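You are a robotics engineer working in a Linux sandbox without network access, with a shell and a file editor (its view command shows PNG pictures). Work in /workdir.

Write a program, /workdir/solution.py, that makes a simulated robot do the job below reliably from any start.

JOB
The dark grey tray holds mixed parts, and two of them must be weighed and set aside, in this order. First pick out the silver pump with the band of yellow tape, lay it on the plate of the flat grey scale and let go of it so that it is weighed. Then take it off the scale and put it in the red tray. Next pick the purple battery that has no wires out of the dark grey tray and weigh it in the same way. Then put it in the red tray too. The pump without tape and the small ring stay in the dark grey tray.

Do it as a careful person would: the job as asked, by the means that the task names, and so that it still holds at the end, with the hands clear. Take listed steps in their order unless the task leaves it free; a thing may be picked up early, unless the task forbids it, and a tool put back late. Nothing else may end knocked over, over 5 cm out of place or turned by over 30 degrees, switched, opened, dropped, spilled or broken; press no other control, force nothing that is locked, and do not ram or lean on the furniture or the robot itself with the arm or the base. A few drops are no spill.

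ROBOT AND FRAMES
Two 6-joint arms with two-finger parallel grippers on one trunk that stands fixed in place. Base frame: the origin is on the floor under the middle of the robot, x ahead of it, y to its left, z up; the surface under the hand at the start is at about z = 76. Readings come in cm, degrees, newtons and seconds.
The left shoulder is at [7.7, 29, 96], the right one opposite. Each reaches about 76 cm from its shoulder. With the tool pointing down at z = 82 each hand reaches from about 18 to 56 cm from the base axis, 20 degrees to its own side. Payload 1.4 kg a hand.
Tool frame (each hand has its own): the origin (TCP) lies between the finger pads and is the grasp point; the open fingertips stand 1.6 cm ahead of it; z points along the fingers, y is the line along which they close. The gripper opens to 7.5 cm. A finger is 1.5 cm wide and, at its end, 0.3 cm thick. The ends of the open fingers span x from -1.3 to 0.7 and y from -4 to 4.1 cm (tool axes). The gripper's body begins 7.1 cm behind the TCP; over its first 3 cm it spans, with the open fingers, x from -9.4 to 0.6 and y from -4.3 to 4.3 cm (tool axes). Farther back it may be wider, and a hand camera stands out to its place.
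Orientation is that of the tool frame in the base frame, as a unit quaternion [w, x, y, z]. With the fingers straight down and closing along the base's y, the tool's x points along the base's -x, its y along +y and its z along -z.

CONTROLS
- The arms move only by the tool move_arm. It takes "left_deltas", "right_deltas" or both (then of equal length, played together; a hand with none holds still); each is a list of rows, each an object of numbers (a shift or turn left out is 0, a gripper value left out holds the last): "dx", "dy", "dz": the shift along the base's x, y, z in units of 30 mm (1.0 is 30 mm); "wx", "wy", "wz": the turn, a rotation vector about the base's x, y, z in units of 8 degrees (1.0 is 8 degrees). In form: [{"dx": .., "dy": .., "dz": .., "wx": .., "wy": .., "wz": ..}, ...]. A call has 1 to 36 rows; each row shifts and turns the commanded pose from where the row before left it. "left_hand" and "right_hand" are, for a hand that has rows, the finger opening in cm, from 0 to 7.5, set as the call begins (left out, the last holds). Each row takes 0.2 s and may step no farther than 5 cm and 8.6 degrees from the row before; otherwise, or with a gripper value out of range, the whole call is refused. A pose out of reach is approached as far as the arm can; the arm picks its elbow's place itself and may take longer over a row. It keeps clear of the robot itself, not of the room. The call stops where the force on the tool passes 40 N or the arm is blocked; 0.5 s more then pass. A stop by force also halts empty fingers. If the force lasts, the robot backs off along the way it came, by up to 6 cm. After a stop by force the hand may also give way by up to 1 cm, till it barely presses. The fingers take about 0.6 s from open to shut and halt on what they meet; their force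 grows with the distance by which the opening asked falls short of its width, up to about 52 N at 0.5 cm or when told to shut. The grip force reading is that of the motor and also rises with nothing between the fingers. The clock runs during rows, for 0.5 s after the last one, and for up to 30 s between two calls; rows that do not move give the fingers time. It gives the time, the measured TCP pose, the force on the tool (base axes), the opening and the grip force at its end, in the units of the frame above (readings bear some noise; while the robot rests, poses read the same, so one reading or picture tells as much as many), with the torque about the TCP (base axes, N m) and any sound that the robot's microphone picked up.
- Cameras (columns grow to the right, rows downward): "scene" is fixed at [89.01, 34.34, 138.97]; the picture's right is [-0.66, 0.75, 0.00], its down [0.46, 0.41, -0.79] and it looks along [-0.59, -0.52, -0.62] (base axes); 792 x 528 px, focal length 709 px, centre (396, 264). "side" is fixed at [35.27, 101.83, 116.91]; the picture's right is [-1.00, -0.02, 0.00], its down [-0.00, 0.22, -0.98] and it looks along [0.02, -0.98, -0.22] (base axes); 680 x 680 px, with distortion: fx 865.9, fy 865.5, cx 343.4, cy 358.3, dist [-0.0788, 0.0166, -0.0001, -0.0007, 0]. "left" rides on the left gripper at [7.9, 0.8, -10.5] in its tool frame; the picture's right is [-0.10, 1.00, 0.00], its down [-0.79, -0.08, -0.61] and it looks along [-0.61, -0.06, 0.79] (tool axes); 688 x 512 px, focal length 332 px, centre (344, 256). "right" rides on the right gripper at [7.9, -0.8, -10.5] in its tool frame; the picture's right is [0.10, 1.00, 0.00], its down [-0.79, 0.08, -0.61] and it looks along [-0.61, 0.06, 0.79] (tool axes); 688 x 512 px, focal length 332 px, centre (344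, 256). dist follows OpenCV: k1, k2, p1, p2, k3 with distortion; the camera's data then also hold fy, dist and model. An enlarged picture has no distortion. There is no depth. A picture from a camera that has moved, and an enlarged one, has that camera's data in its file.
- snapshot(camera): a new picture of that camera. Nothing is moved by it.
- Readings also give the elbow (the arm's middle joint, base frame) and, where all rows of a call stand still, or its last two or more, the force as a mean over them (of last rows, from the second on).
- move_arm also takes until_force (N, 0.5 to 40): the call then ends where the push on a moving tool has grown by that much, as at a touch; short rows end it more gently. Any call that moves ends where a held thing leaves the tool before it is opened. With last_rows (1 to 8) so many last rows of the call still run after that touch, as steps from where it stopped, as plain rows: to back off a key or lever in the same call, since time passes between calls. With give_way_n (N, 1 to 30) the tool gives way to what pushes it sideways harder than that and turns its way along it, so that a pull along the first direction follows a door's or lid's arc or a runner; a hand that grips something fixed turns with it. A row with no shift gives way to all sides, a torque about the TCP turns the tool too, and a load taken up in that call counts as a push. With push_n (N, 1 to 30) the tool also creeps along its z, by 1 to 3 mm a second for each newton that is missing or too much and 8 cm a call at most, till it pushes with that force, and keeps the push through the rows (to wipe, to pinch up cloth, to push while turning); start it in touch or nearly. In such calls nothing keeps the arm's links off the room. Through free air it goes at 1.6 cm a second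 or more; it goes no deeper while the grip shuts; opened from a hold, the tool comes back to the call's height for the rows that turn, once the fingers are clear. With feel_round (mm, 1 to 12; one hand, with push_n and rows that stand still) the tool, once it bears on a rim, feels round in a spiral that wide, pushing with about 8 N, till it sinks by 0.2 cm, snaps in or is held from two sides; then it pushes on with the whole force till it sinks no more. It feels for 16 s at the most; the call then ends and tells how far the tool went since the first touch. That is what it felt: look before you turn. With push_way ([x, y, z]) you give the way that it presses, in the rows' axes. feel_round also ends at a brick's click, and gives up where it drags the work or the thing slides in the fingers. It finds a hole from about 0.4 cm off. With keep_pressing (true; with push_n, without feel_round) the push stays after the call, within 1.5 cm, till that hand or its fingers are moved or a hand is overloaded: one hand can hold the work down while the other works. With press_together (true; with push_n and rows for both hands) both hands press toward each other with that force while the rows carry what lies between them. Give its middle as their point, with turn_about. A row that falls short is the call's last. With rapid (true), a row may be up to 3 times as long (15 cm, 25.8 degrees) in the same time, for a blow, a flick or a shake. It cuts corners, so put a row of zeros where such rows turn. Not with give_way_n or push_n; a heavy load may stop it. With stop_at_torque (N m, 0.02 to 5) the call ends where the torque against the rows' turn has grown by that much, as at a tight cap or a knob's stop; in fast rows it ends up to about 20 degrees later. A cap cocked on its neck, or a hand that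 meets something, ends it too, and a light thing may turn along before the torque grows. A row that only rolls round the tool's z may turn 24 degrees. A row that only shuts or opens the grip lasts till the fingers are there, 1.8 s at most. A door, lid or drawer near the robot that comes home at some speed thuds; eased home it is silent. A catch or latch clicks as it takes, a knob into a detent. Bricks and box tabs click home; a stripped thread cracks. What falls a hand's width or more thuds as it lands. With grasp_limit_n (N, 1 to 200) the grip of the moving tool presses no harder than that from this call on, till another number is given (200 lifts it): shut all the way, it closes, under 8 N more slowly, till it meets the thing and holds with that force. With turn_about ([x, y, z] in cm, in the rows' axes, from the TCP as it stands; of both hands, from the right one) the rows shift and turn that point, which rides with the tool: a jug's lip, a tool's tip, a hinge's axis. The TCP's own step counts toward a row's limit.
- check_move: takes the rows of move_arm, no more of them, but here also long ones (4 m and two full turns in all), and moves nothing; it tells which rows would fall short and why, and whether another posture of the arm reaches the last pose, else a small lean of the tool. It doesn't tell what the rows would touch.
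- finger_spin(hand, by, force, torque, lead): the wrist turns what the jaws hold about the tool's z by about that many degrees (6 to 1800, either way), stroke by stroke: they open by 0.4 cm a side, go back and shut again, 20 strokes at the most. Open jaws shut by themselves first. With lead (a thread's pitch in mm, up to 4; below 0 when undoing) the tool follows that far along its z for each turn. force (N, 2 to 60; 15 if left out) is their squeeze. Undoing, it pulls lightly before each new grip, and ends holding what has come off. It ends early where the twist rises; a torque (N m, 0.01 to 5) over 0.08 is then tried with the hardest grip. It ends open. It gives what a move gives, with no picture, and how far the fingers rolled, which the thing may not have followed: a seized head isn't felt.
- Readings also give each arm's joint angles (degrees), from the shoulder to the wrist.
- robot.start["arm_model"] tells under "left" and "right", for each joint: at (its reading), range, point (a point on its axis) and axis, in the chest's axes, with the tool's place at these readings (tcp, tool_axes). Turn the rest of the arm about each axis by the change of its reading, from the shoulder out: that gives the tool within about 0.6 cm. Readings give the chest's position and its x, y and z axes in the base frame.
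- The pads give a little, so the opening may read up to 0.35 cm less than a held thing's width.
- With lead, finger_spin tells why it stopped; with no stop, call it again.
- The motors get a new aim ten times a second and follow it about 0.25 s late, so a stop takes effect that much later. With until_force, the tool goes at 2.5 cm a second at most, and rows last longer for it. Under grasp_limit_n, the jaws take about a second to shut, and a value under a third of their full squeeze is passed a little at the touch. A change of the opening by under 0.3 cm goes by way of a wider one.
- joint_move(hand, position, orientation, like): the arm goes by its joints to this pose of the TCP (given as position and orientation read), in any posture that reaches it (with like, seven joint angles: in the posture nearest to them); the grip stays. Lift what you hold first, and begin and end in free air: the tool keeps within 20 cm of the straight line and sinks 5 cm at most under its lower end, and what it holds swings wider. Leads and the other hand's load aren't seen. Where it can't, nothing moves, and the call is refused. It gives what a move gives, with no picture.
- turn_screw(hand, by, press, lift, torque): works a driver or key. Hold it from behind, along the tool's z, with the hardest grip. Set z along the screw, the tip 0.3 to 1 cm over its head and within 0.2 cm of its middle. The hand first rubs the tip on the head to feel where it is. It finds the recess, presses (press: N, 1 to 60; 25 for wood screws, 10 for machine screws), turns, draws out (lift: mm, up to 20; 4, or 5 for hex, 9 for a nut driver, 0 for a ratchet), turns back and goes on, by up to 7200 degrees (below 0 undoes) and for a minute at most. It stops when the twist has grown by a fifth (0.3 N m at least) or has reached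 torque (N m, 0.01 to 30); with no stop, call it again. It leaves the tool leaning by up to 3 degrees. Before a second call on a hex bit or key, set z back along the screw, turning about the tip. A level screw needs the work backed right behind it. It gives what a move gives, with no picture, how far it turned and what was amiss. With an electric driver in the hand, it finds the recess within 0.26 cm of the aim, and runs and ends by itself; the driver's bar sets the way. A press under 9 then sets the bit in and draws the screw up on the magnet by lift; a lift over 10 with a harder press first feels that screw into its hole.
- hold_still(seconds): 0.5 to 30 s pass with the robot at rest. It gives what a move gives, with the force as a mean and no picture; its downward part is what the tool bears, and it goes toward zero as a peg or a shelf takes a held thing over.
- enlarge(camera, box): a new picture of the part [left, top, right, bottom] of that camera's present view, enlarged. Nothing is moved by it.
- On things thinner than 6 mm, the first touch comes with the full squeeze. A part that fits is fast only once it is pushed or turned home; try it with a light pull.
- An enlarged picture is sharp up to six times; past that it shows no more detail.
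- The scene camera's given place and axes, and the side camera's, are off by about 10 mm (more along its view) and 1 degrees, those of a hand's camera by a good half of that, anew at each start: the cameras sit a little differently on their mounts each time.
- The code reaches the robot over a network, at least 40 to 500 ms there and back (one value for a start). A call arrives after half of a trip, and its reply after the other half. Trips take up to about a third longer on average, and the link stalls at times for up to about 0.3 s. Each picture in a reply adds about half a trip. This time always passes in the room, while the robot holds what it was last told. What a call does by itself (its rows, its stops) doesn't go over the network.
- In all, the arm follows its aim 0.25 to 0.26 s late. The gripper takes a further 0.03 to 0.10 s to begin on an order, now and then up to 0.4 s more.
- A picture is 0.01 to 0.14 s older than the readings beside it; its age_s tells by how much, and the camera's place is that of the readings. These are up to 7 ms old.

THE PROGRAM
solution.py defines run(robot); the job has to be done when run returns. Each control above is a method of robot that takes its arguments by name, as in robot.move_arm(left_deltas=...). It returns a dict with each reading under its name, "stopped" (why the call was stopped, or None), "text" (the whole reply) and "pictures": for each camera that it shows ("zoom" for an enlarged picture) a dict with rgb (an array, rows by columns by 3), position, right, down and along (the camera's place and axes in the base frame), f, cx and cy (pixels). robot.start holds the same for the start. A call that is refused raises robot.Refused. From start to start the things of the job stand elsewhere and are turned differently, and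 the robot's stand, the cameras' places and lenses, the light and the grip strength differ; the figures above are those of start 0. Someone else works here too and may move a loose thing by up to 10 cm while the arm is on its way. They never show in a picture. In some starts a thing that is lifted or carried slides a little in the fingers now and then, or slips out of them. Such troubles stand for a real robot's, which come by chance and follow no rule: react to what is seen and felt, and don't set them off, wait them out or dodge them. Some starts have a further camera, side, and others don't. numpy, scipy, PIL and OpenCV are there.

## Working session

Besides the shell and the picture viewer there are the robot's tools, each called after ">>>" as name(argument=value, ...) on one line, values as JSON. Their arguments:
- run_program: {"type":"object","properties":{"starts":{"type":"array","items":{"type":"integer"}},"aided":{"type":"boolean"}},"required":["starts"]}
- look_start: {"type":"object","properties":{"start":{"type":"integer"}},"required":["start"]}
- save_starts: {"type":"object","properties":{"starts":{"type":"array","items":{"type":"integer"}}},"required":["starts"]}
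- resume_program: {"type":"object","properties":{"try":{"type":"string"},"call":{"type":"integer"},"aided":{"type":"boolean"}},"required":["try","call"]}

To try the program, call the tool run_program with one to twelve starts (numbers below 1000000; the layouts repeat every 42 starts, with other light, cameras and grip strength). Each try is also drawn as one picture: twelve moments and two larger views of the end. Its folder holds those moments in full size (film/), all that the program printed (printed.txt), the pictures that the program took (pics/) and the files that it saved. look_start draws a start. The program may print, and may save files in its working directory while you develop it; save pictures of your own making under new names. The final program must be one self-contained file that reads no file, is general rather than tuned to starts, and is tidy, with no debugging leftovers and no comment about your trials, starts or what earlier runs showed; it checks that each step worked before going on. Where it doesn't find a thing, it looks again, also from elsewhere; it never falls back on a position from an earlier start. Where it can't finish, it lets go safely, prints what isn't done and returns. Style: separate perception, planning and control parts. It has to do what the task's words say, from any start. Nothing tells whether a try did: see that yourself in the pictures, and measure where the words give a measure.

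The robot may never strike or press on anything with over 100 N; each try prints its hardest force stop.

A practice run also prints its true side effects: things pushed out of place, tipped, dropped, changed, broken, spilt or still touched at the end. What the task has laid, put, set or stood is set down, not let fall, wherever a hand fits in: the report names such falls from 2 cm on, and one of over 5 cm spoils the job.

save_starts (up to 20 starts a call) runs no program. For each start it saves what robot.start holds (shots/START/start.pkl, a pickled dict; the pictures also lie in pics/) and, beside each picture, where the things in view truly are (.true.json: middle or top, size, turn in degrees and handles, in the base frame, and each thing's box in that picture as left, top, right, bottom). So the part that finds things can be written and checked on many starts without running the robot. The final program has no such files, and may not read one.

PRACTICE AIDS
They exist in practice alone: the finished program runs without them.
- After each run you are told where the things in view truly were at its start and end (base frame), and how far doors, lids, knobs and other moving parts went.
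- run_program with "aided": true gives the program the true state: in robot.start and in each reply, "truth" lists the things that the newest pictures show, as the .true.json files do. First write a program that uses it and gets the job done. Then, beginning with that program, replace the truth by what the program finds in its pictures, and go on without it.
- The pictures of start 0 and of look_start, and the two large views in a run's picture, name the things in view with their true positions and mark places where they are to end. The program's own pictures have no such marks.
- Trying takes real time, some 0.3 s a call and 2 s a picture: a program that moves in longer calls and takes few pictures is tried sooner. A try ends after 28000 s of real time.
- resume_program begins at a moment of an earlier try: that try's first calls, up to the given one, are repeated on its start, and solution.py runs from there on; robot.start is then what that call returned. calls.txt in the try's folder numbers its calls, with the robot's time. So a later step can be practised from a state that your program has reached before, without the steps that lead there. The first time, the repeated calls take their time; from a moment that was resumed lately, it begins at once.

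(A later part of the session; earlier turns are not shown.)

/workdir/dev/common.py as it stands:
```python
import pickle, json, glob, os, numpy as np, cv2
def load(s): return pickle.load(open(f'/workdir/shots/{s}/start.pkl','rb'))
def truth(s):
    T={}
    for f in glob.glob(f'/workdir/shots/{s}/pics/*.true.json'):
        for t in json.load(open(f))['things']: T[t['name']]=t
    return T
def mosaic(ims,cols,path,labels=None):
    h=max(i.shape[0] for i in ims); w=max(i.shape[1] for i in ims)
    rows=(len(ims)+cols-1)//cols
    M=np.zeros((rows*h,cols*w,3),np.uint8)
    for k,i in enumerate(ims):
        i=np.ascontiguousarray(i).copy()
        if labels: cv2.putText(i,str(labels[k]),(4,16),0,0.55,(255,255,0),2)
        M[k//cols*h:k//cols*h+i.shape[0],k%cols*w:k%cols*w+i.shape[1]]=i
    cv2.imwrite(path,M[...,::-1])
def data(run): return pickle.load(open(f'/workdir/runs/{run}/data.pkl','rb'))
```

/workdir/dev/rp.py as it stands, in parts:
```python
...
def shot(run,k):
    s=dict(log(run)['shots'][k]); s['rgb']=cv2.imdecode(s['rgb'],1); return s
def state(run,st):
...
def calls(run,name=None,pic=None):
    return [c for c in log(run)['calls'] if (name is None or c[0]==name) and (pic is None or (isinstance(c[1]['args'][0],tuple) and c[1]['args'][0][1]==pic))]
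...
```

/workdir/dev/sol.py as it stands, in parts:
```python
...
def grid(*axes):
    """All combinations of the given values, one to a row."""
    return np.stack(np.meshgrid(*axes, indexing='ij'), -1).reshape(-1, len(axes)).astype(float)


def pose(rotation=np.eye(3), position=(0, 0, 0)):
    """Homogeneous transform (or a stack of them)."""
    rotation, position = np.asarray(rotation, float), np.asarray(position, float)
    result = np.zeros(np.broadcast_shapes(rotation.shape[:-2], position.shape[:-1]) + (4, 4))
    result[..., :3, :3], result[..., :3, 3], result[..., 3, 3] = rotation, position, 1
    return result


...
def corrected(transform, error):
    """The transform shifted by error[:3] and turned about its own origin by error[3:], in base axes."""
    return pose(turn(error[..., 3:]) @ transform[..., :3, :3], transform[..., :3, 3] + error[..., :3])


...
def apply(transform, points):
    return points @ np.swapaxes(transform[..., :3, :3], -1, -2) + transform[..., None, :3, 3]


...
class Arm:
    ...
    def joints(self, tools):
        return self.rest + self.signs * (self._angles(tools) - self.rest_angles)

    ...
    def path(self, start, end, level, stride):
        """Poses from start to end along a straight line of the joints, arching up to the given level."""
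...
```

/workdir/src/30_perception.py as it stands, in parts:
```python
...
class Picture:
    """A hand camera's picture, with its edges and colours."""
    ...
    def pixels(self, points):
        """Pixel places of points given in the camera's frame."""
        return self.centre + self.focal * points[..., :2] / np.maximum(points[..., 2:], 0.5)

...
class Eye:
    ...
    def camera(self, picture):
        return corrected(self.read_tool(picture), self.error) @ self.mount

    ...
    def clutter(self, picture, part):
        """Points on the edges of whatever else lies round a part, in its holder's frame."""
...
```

View /tmp/a.png

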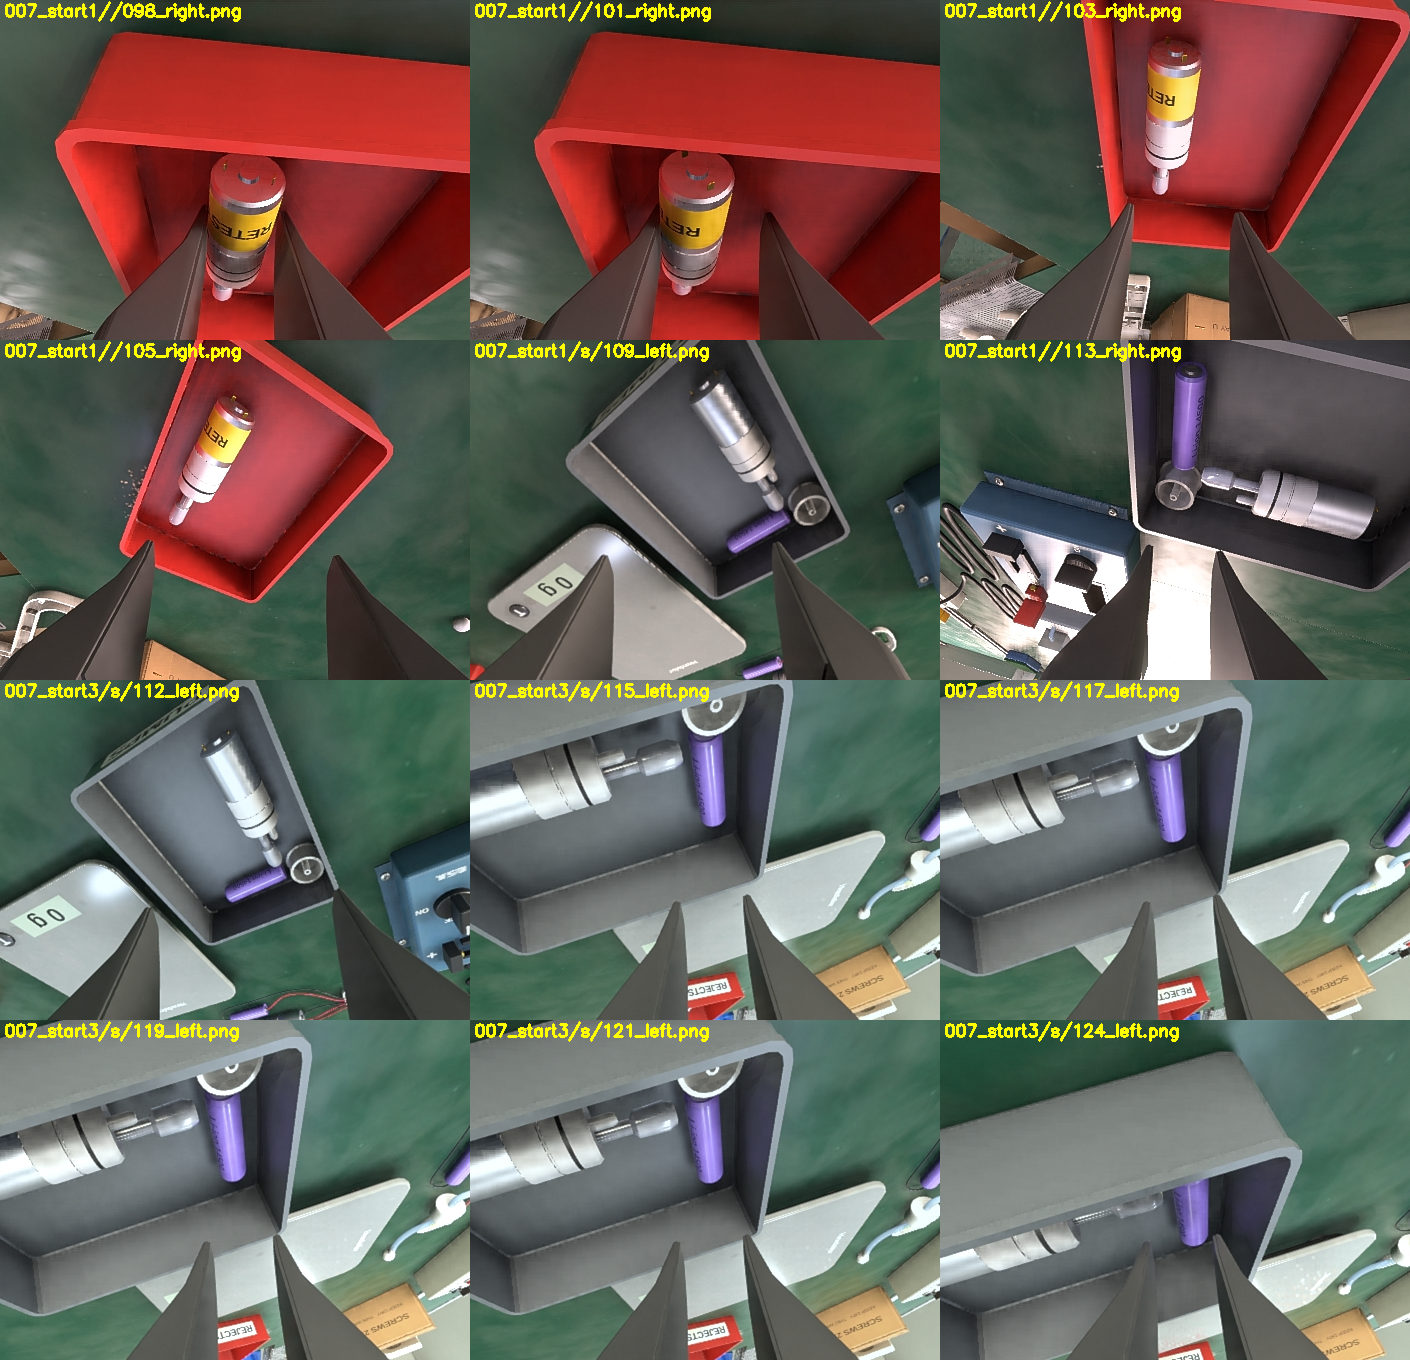

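```bash
cd /workdir/dev; python3 - <<'EOF'
from common import *
import glob
def seq(run,lo,hi):
    return [f for f in sorted(glob.glob(f'/workdir/runs/{run}/pics/*.png')) if lo<=int(os.path.basename(f)[:3])<=hi]
fs=seq('007_start1',118,126)[:4]+seq('007_start3',130,150)[:4]
mosaic([cv2.imread(f)[...,::-1][:340,170:520] for f in fs],4,'/tmp/a.png',[f[14:25]+f[-14:] for f in fs])
EOF
```

```text
(no output)
```

View /tmp/a.png

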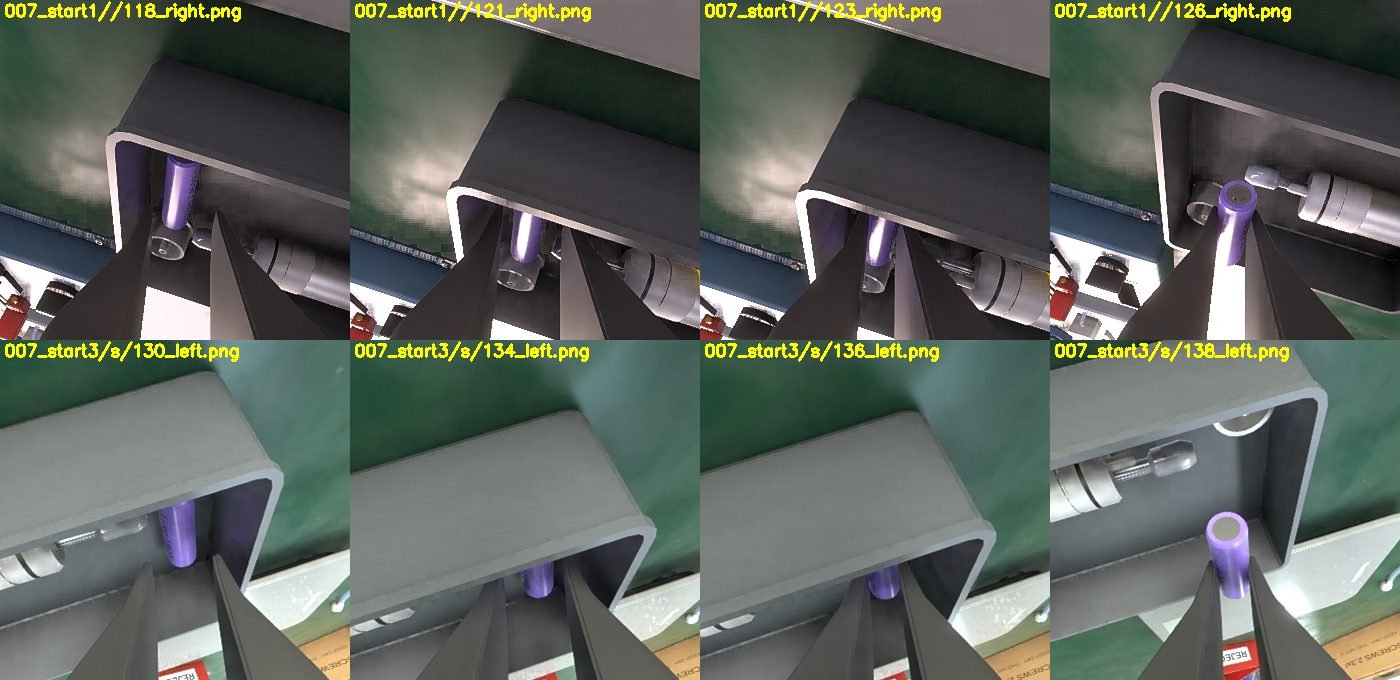

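```bash
cd /workdir/dev; cat > fr.py <<'EOF'
from common import *; from sol import *; import re,sys
import matplotlib
EOF
python3 -c "import matplotlib" 2>&1; cat > fr.py <<'EOF'
from common import *; from sol import *; import re,sys
np.set_printoptions(precision=2,suppress=True,linewidth=220)
pat=re.compile(r'#(\d+) ([lr]) (\d+) \[(\S+) (\S+) (\S+) yaw(\S+) roll(\S+) pitch(\S+)\] lag \[(.*?)\]')
for s in (0,1,2,3,10):
    S=load(s); R={'l':[],'r':[]}; prev={}; skip=0
    A={h[0]:Arm(S['arm_model'][h],pose(np.transpose(S['chest axes']),S['chest position'])) for h in ('left','right')}
    for l in open(f'/workdir/runs/007_start{s}/log.txt'):
        m=pat.search(l)
        if not m: continue
        h=m[2]; x,y,z,yw,r,p=map(float,m.groups()[3:9]); lag=np.array(m[10].split(),float)
        T=pose(Rotation.from_euler('ZXY',[yw,r,-p],degrees=True).as_matrix(),[x,y,z])@DOWN; C=corrected(T,-lag)
        q,c=A[h].joints(T),A[h].joints(C)
        if h in prev and z>81: R[h].append((q-prev[h],c-q,np.hypot(*(T[:2,3]-A[h].base[:2]))))
        prev[h]=q
    for h in R:
        dq,lg,rad=map(np.array,zip(*R[h])); o=''
        for j in range(6):
            up,dn=lg[(dq[:,j]>1.5),j],lg[dq[:,j]<-1.5,j]
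            o+='| %5.2f±%.2f %5.2f±%.2f '%(up.mean(),up.std(),dn.mean(),dn.std()) if len(up) and len(dn) else '|  -- '
        print(s,h,o)
    if s==3:
        for a in R['r'][:22]: print(a[0],a[1],round(a[2]))
EOF
python3 fr.py
```

```text
Traceback (most recent call last):
  File "<string>", line 1, in <module>
    import matplotlib
ModuleNotFoundError: No module named 'matplotlib'
0 l |  0.21±0.12 -0.22±0.14 |  0.17±1.09 -0.98±0.43 |  0.90±0.75  0.58±1.91 | -0.45±0.85 -0.54±0.62 |  0.48±0.14 -0.47±0.24 |  0.20±0.15 -0.43±0.14 
0 r | -0.03±0.16 -0.45±0.35 |  0.62±0.22 -0.86±0.44 |  0.48±0.41 -0.14±0.47 |  0.13±0.37 -0.33±0.36 |  0.12±0.13 -0.28±0.27 |  0.07±0.21 -0.58±0.38 
1 l |  0.03±0.03 -0.12±0.01 |  0.74±0.09 -0.09±0.05 | -0.11±0.06 -0.66±0.41 |  0.39±0.10 -0.05±0.30 |  -- |  0.11±0.13 -0.29±0.04 
1 r |  0.10±0.12 -0.16±0.19 |  0.45±0.26 -1.03±0.34 |  0.55±0.25  0.07±0.46 | -0.05±0.34 -0.68±0.24 |  0.27±0.11 -0.38±0.15 |  0.36±0.15 -0.32±0.15 
2 l |  0.11±0.17 -0.14±0.05 |  0.37±0.19 -1.05±0.30 |  0.41±0.31 -0.08±0.45 | -0.06±0.43 -0.48±0.25 |  0.19±0.18 -0.24±0.08 |  0.18±0.20 -0.29±0.20 
2 r |  0.12±0.12 -0.42±0.14 |  0.45±0.32 -0.50±0.16 |  0.06±0.46 -0.33±0.53 |  0.32±0.41 -0.43±0.26 |  -- |  0.21±0.16 -0.52±0.21 
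3 l |  0.17±0.15 -0.14±0.04 |  0.59±0.18 -0.90±0.11 |  0.32±0.23 -0.30±0.33 |  0.15±0.30 -0.29±0.26 |  0.49±0.18 -0.32±0.08 |  0.26±0.23 -0.24±0.15 
3 r |  0.13±0.09 -0.17±0.11 |  0.80±0.54 -0.82±0.36 |  0.27±0.46 -0.86±0.62 |  0.34±0.31 -0.17±0.48 |  0.37±0.05 -0.20±0.34 |  0.31±0.06 -0.37±0.23 
[ 31.81  14.53 -17.8   -6.86  -0.49  23.05] [ 0.17  0.49 -0.54 -0.04  0.26  0.46] 34
[ -6.94  16.88  -6.67 -10.21   0.06   0.36] [-0.11  0.92 -1.   -0.01  0.25  0.44] 41
[ 24.57   7.97 -21.53   3.26  -0.1    0.37] [ 0.05  0.92 -0.84  0.1   0.4  -0.15] 48
[-49.29 -39.34  45.69  13.78   0.5  -23.72] [ 0.03 -0.37  0.08  0.33 -0.21 -0.03] 24
[ 67.88  60.24 -63.81 -17.61  14.53  69.33] [ 0.23  1.91 -2.53  1.13  0.38  0.26] 56
[ 0.62  7.48 -7.54  0.28  0.64 -0.09] [ 0.24  1.43 -1.89  1.15 -0.13  0.09] 58
[ 0.17  0.02  3.51 -3.2  -0.54  0.01] [ 0.28  1.08 -0.64  0.17  0.07  0.24] 58
[-0.11 -1.15 -8.96 12.16 -0.04  0.  ] [-0.14 -1.36 -0.14 -0.01 -0.57 -0.13] 57
[-0.05 -0.24 -1.85  1.84 -0.1  -0.12] [-0.13 -0.45 -1.52  0.71 -0.49 -0.09] 57
[-22.11  -6.38  15.51 -13.75 -18.51 -52.45] [-0.11 -1.3   0.61 -0.84 -0.12 -0.41] 56
[-0.39 -0.86  4.6  -5.37 -0.65 -1.12] [-0.3  -1.05  0.32 -0.72  0.02 -0.2 ] 57
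[ 0.04 -2.97 -7.81 11.78  0.01 -0.07] [-0.03 -0.88 -0.89  0.58 -0.17  0.33] 57
[  3.28 -13.44   3.56  19.07   3.3    7.36] [ 0.17 -0.29 -0.71  0.59  0.36  0.25] 49
[ -4.19  21.18 -20.58  -6.18  -2.24  -5.65] [-0.14  0.76 -0.81  0.35 -0.21 -0.32] 57
[-0.13  0.62  4.78 -5.24 -0.55 -1.21] [-0.23  0.35  0.38 -0.24 -0.23 -0.25] 57
[ -0.07   0.53 -10.08   9.24   0.07  -0.  ] [-0.11  1.43 -1.66  1.04 -0.23 -0.14] 57
[  4.9  -22.28  25.7    2.1    2.82   6.83] [-0.04 -1.08  0.75  0.12  0.28  0.29] 49
[ 0.91 10.4  -1.68 -3.04  5.35 20.74] [ 0.18  0.5  -0.25 -0.13  0.34  0.28] 50
[ 0.22  1.09  3.81 -4.85  0.43  0.43] [ 0.16  0.82 -0.33 -0.24  0.31  0.45] 50
[-0.05  1.18 -0.09 -0.5  -0.13  0.4 ] [ 0.21  0.34  0.35 -0.75  0.45  0.3 ] 50
[-0.11 -1.71 -4.92  9.09 -0.02 -0.  ] [ 0.27 -0.88 -1.27  0.78  0.41  0.12] 50
[ 0.05 -0.14 -1.88  1.97  0.14  0.02] [ 0.21 -0.97 -0.76  0.41  0.24  0.09] 50
10 l |  0.02±0.14 -0.27±0.47 |  0.27±0.21 -0.29±0.17 |  0.14±0.25  0.07±0.57 |  0.56±0.25 -0.31±0.23 |  -- |  0.23±0.31 -0.32±0.52 
10 r |  0.11±0.28 -0.25±0.19 |  0.57±0.33 -0.57±0.43 | -0.09±0.57 -0.71±0.39 |  0.62±0.32 -0.13±0.52 |  0.40±0.05 -0.03±0.12 |  0.52±0.18 -0.21±0.21 
```

```bash
cd /workdir/runs; f(){ grep -v "look_at\|> find\|> nudge\|WATCH\|clutter\|> park" $1/log.txt | grep -B$2 -A$3 SETBACK | cut -c1-215; }; f 007_start0 6 7; echo ==3; f 007_start3 3 5; echo ==10;  f 007_start10 3 5; tail -60 007_start10/log.txt | grep "detect" | head -8 | cut -c1-150; echo ==7; grep "dark" 007_start7/log.txt | cut -c1-150 | head -12
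```

```text
  85.8 > pick taped pump red tray
  85.8 PLAN grasp taped pump -> red tray ('right', '[-0.29 -0.05 0.63 yaw-0.0 roll5.0 pitch25.0]', 'open 3.90', array([29.37, 57.02, 63.13, 35.54, 97.82, 28.47])) 0.2s
  91.6 #55 l 16 [27.28 41.09 98.10 yaw0.3 roll0.4 pitch-0.2] lag [0.28 0.09 0.1  0.42 0.17 0.26] w7.51 g0 F [4. 0. 2.]
  95.9 #56 r 17 [53.68 -3.96 85.60 yaw0.7 roll5.0 pitch24.7] lag [-0.14 -0.13  0.07 -0.01  0.27  0.4 ] w3.92 g0 F [-6. -4. -0.]
  95.9   track pic22 scale True 100/100/58 (53.15 -5.43 76.00 y-0.8 p0.0) TRUE (53.00 -5.00 76.00 y0.0 p0.0) err [-0.15 -0.24  0.3   1.07 -1.54  1.29] 0.5s
  95.9   track_part pic22 False 22/50/100 (0.91 2.21 3.00 y1.2 p-0.0) TRUE (-5.89 1.78 3.00 y1.0 p0.0)
  95.9 SETBACK it is not where it was
  95.9 > recover
  98.0 #58 r 1 [53.93 -4.16 86.28 yaw-0.1 roll5.1 pitch24.6] lag [-0.08 -0.05 -0.22  0.1   0.16  0.42] w3.92 g0 F [-5. -4. -1.]
  98.0 > locate taped pump
 100.1 #60 r 5 [46.56 -9.06 93.18 yaw27.3 roll-0.0 pitch19.9] lag [ 0.23  0.47 -0.27 -0.07  0.11 -0.17] w7.51 g0 F [4. 3. 1.]
 100.1   detect pic23 scale True 96/100/87 68/87/58 (53.05 -5.93 76.00 y-0.9 p0.0) TRUE (53.00 -5.00 76.00 y0.0 p0.0) err [-0.19 -0.28  0.22  0.91 -1.8   1.43] 1.1s
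 100.1   detect_part pic23 taped pump 76/99/100 50/99/100 81/99/100 ('scale', '(-5.99 1.85 3.00 y1.6 p0.0)', 'TRUE (-5.89 1.78 3.00 y1.0 p0.0)') 0.6s
 100.1 > pick taped pump red tray
--
 117.5 #73 r 6 [46.45 -4.21 82.93 yaw1.0 roll-1.2 pitch13.2] lag [-0.31 -0.28 -1.27 -0.75  1.28 -0.04] w2.35 g30 F [ 0. -0. -2.]
 117.5   held_part pic27 84/100/56 (-0.60 0.00 -0.02 y0.3 p-0.8)
 119.5 #76 r 1 [46.43 -4.20 83.68 yaw1.0 roll-1.2 pitch13.1] lag [-0.32 -0.28 -1.31 -0.75  1.4  -0.04] w2.35 g29 F [ 0. -1. -2.]
 119.5 > lay taped pump red tray
 119.5 PLAN laying red tray ('(-1.20 1.20 1.50 y-0.0 p0.0)', '[51.74 -26.01 78.02 yaw68.2 roll0.0 pitch15.8]', array([  4.69,  49.27,  79.46,  44.09,  75.92, -62.64])) 0.1s
 122.0 #77 move_arm TEXT t: 122.0 | left_position: [27.0, 41.32, 98.48] | left_orientation: [0.004, -0.006, 1.0, -0.018] | left_wrist_force: [-0.5, -0.4, 0.3] | left_torque: [-0.03, 0.01, 0.02] | left_gripper_width:
 122.0 SETBACK stopped in row 9 (right hand): the held thing left the tool; the commanded pose is now the measured one
 122.0 > recover
 123.8 #78 r 5 [49.24 -15.12 83.71 yaw33.3 roll0.4 pitch9.2] lag [0.01 0.03 0.01 0.1  0.02 0.15] w0.00 g18 F [-4. -2. -1.]
 125.5 #80 r 3 [49.12 -15.14 85.66 yaw33.3 roll0.7 pitch8.2] lag [-0.12  0.03 -0.84 -0.18  1.02  0.13] w0.00 g18 F [ 3.  1. -1.]
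 125.5 > locate taped pump
 127.2 #82 r 3 [46.92 -15.88 88.95 yaw19.5 roll0.2 pitch9.4] lag [-0.09  0.46 -0.42  0.05  0.65  0.6 ] w7.50 g0 F [ 5.  2. -0.]
 127.2   track pic28 dark grey tray True 92/57/61 (45.58 11.63 76.00 y178.3 p0.0) TRUE (45.00 12.00 76.00 y0.0 p0.0) err [-0.16 -0.5   0.21  1.91 -1.11  1.19] 0.5s
 127.2   track pic28 scale True 98/98/88 (53.14 -6.11 76.00 y-1.0 p0.0) TRUE (53.00 -5.00 76.00 y0.0 p0.0) err [-0.16 -0.5   0.12  1.13 -1.73  1.22] 0.3s
==3
  82.6 #50 r 3 [59.29 -8.70 83.09 yaw29.0 roll-0.1 pitch25.2] lag [ 0.06  0.22  0.52  0.07 -0.48 -0.09] w3.92 g0 F [8. 4. 1.]
  82.6   track pic20 scale True 96/91/53 (57.71 -4.74 76.00 y1.0 p0.0) TRUE (58.00 -5.00 76.00 y0.0 p0.0) err [-0.26 -0.21 -0.6  -0.03  2.71  1.17] 0.4s
  82.6   track_part pic20 False 5/50/100 (2.05 -3.78 3.00 y27.8 p0.0) TRUE (-6.49 -1.09 3.00 y4.0 p0.0)
  82.6 SETBACK it is not where it was
  82.6 > recover
  85.2 #52 r 4 [59.26 -8.81 87.09 yaw28.9 roll-0.2 pitch25.5] lag [ 0.06  0.08  0.59  0.15 -0.8  -0.11] w3.92 g0 F [-8. -3. -2.]
  85.2 > locate taped pump
  87.2 #54 r 4 [50.17 -8.16 93.41 yaw26.4 roll0.2 pitch19.8] lag [ 0.22  0.21 -0.5   0.05  0.26  0.41] w7.52 g0 F [8. 3. 2.]
  87.2   detect pic21 scale True 99/99/89 42/74/72 (57.44 -4.42 76.00 y0.9 p0.0) TRUE (58.00 -5.00 76.00 y0.0 p0.0) err [-0.32 -0.26 -0.54 -0.14  2.88  1.05] 1.0s
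==10
 186.6 #140 r 4 [53.09 -10.70 84.72 yaw46.4 roll0.1 pitch20.1] lag [-0.17  0.06  0.27  0.1  -0.01  0.3 ] w3.36 g0 F [-11.  -4.  -0.]
 186.6   track pic47 scale True 99/96/64 (52.70 -9.61 76.00 y0.8 p0.0) TRUE (53.00 -10.00 76.00 y0.0 p0.0) err [-0.44  0.2   0.01  0.41  0.19  0.82] 0.5s
 186.6   track_part pic47 False 0/50/100 (0.81 -0.90 2.52 y45.3 p0.0) TRUE (-6.70 2.00 2.50 y-136.0 p0.0)
 186.6 SETBACK it is not where it was
 186.6 > recover
 188.6 #142 r 2 [52.94 -10.69 86.17 yaw46.4 roll0.3 pitch20.0] lag [-0.13  0.05 -0.33  0.02  0.23  0.16] w2.96 g0 F [-5. -0. -1.]
 188.6 > locate bare battery
 190.2 #144 r 4 [46.42 -12.82 93.42 yaw24.2 roll0.3 pitch15.2] lag [ 0.31  0.18 -0.49  0.4  -0.06  0.61] w7.50 g0 F [4. 2. 1.]
 190.2   detect pic48 scale True 99/96/83 85/85/48 (52.54 -9.53 76.00 y0.9 p0.0) TRUE (53.00 -10.00 76.00 y0.0 p0.0) err [-0.41  0.27 -0.06  0.24  0.09  0.75] 0.9s
 226.7   detect pic58 red tray False 100/95/88 0.4s
 229.2   detect pic59 red tray False 100/93/95 0.4s
 232.9   detect pic60 red tray False 100/94/86 100/94/86 1.1s
 236.2   detect pic61 red tray False 96/93/92 96/93/92 0.8s
 239.2   detect pic62 red tray True 95/88/87 95/87/87 (37.20 -34.72 76.00 y151.0 p0.0) TRUE (37.70 -35.30 76.00 y-31.0 p0.0) err [-0.68  0.27  0.13  0
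 242.1   detect pic63 red tray False 100/93/88 100/93/88 1.1s
 244.9   detect pic64 red tray False 100/98/57 0.5s
 247.4   detect pic65 red tray False 100/88/60 0.5s
==7
   9.9   detect pic6 dark grey tray False 53/66/34 62/52/100 1.1s
  14.7   detect pic7 dark grey tray False 73/57/100 78/58/75 1.4s
  22.6   detect pic8 dark grey tray False 78/80/68 50/82/93 1.3s
  27.4   detect pic9 dark grey tray False  0.1s
  29.9   detect pic10 dark grey tray False  0.1s
  34.7   detect pic11 dark grey tray False 45/80/100 32/61/67 0.9s
  38.5   detect pic12 dark grey tray False 63/45/57 49/50/59 1.0s
  42.0   detect pic13 dark grey tray False 39/49/81 56/45/67 1.0s
  48.9   detect pic14 dark grey tray False 61/37/51 0.5s
  60.6 > find dark grey tray 0
  66.1   detect pic17 dark grey tray False  0.1s
  68.9   detect pic18 dark grey tray False 71/58/100 43/72/88 1.1s
```

```bash
cd /workdir/dev; cat > cm.py <<'EOF'
from rp import *
import sys
items=[]
for a in sys.argv[1:]:
    if '_' in a: run=a
    else: items.append((run,int(a)))
ims=[]
for r,k in items:
    s=shot(r,k); P=Picture(s); c=P.colours
    m=(255*np.dstack([c['grey'],c['green']*.5+c['pale']*.5,c['red']])).astype(np.uint8)
    ims+=[cv2.resize(i,None,fx=.52,fy=.52,interpolation=cv2.INTER_AREA) for i in (s['rgb'],m)]
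mosaic(ims,4,'/tmp/a.png',[x for r,k in items for x in (f'{r} {k}','')])
EOF
python3 cm.py 007_start7 8 11 006_start0 10 9 007_start10 58 8 007_start1 8 007_start3 8
```

```text
(no output)
```

View /tmp/a.png

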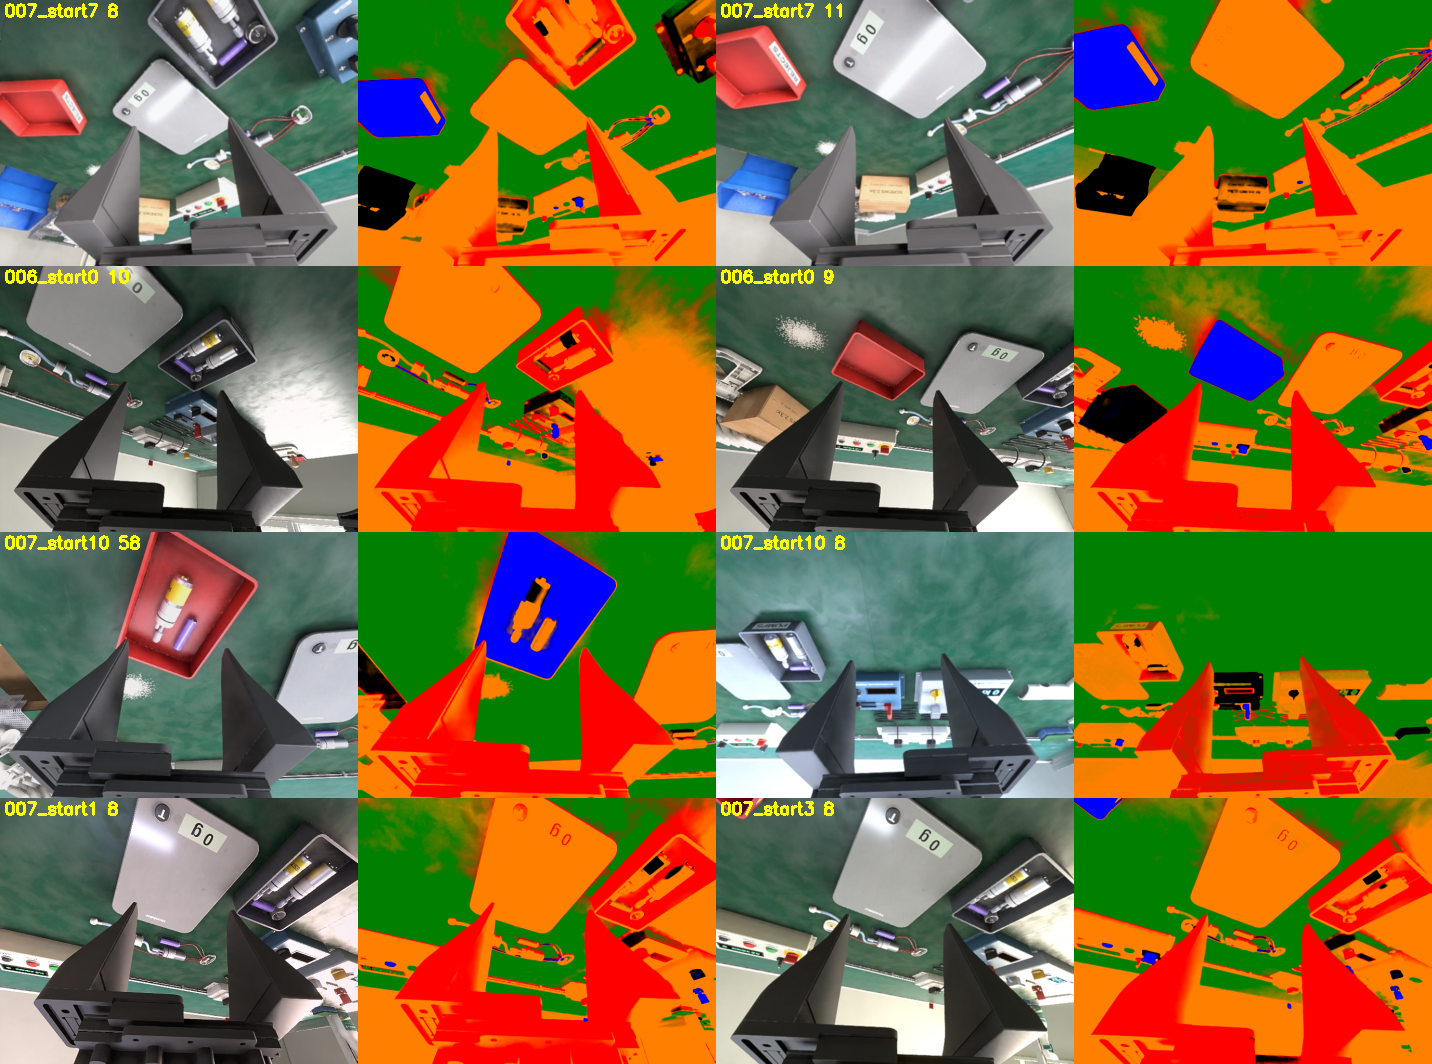

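```bash
cd /workdir/dev; cat > cl.py <<'EOF'
from rp import *
import sys
ims=[];lab=[]
for run in sys.argv[1:]:
    for c in calls(run,'clutter'):
        e,(P,part)=state(run,c[1])[0],state(run,c[1])[1][:2]
        if not isinstance(part.holder,Tray): continue
        pts=e.clutter(P,part); cam=e.camera(P)
        g=grid(np.arange(6.5,-6.5,-.04),np.arange(-8.5,8.5,.04)); W=apply(part.holder.place,np.c_[g[:,1],g[:,0],0*g[:,0]+1.5])
        px=P.pixels(apply(inv(cam),W)).astype(np.float32).reshape(325,425,2)
        im=cv2.remap(shot(run,P.k)['rgb'],px[...,0],px[...,1],cv2.INTER_LINEAR)
        for x,y in pts: cv2.circle(im,(int((x+8.5)/.04),int((6.5-y)/.04)),1,(255,0,0),-1)
        ims.append(cv2.resize(im,None,fx=.8,fy=.8,interpolation=cv2.INTER_AREA)); lab.append(f'{run} {P.k}')
mosaic(ims,4,'/tmp/a.png',lab)
EOF
python3 cl.py 007_start0 007_start1 007_start2 007_start3 007_start10 006_start0
```

```text
(no output)
```

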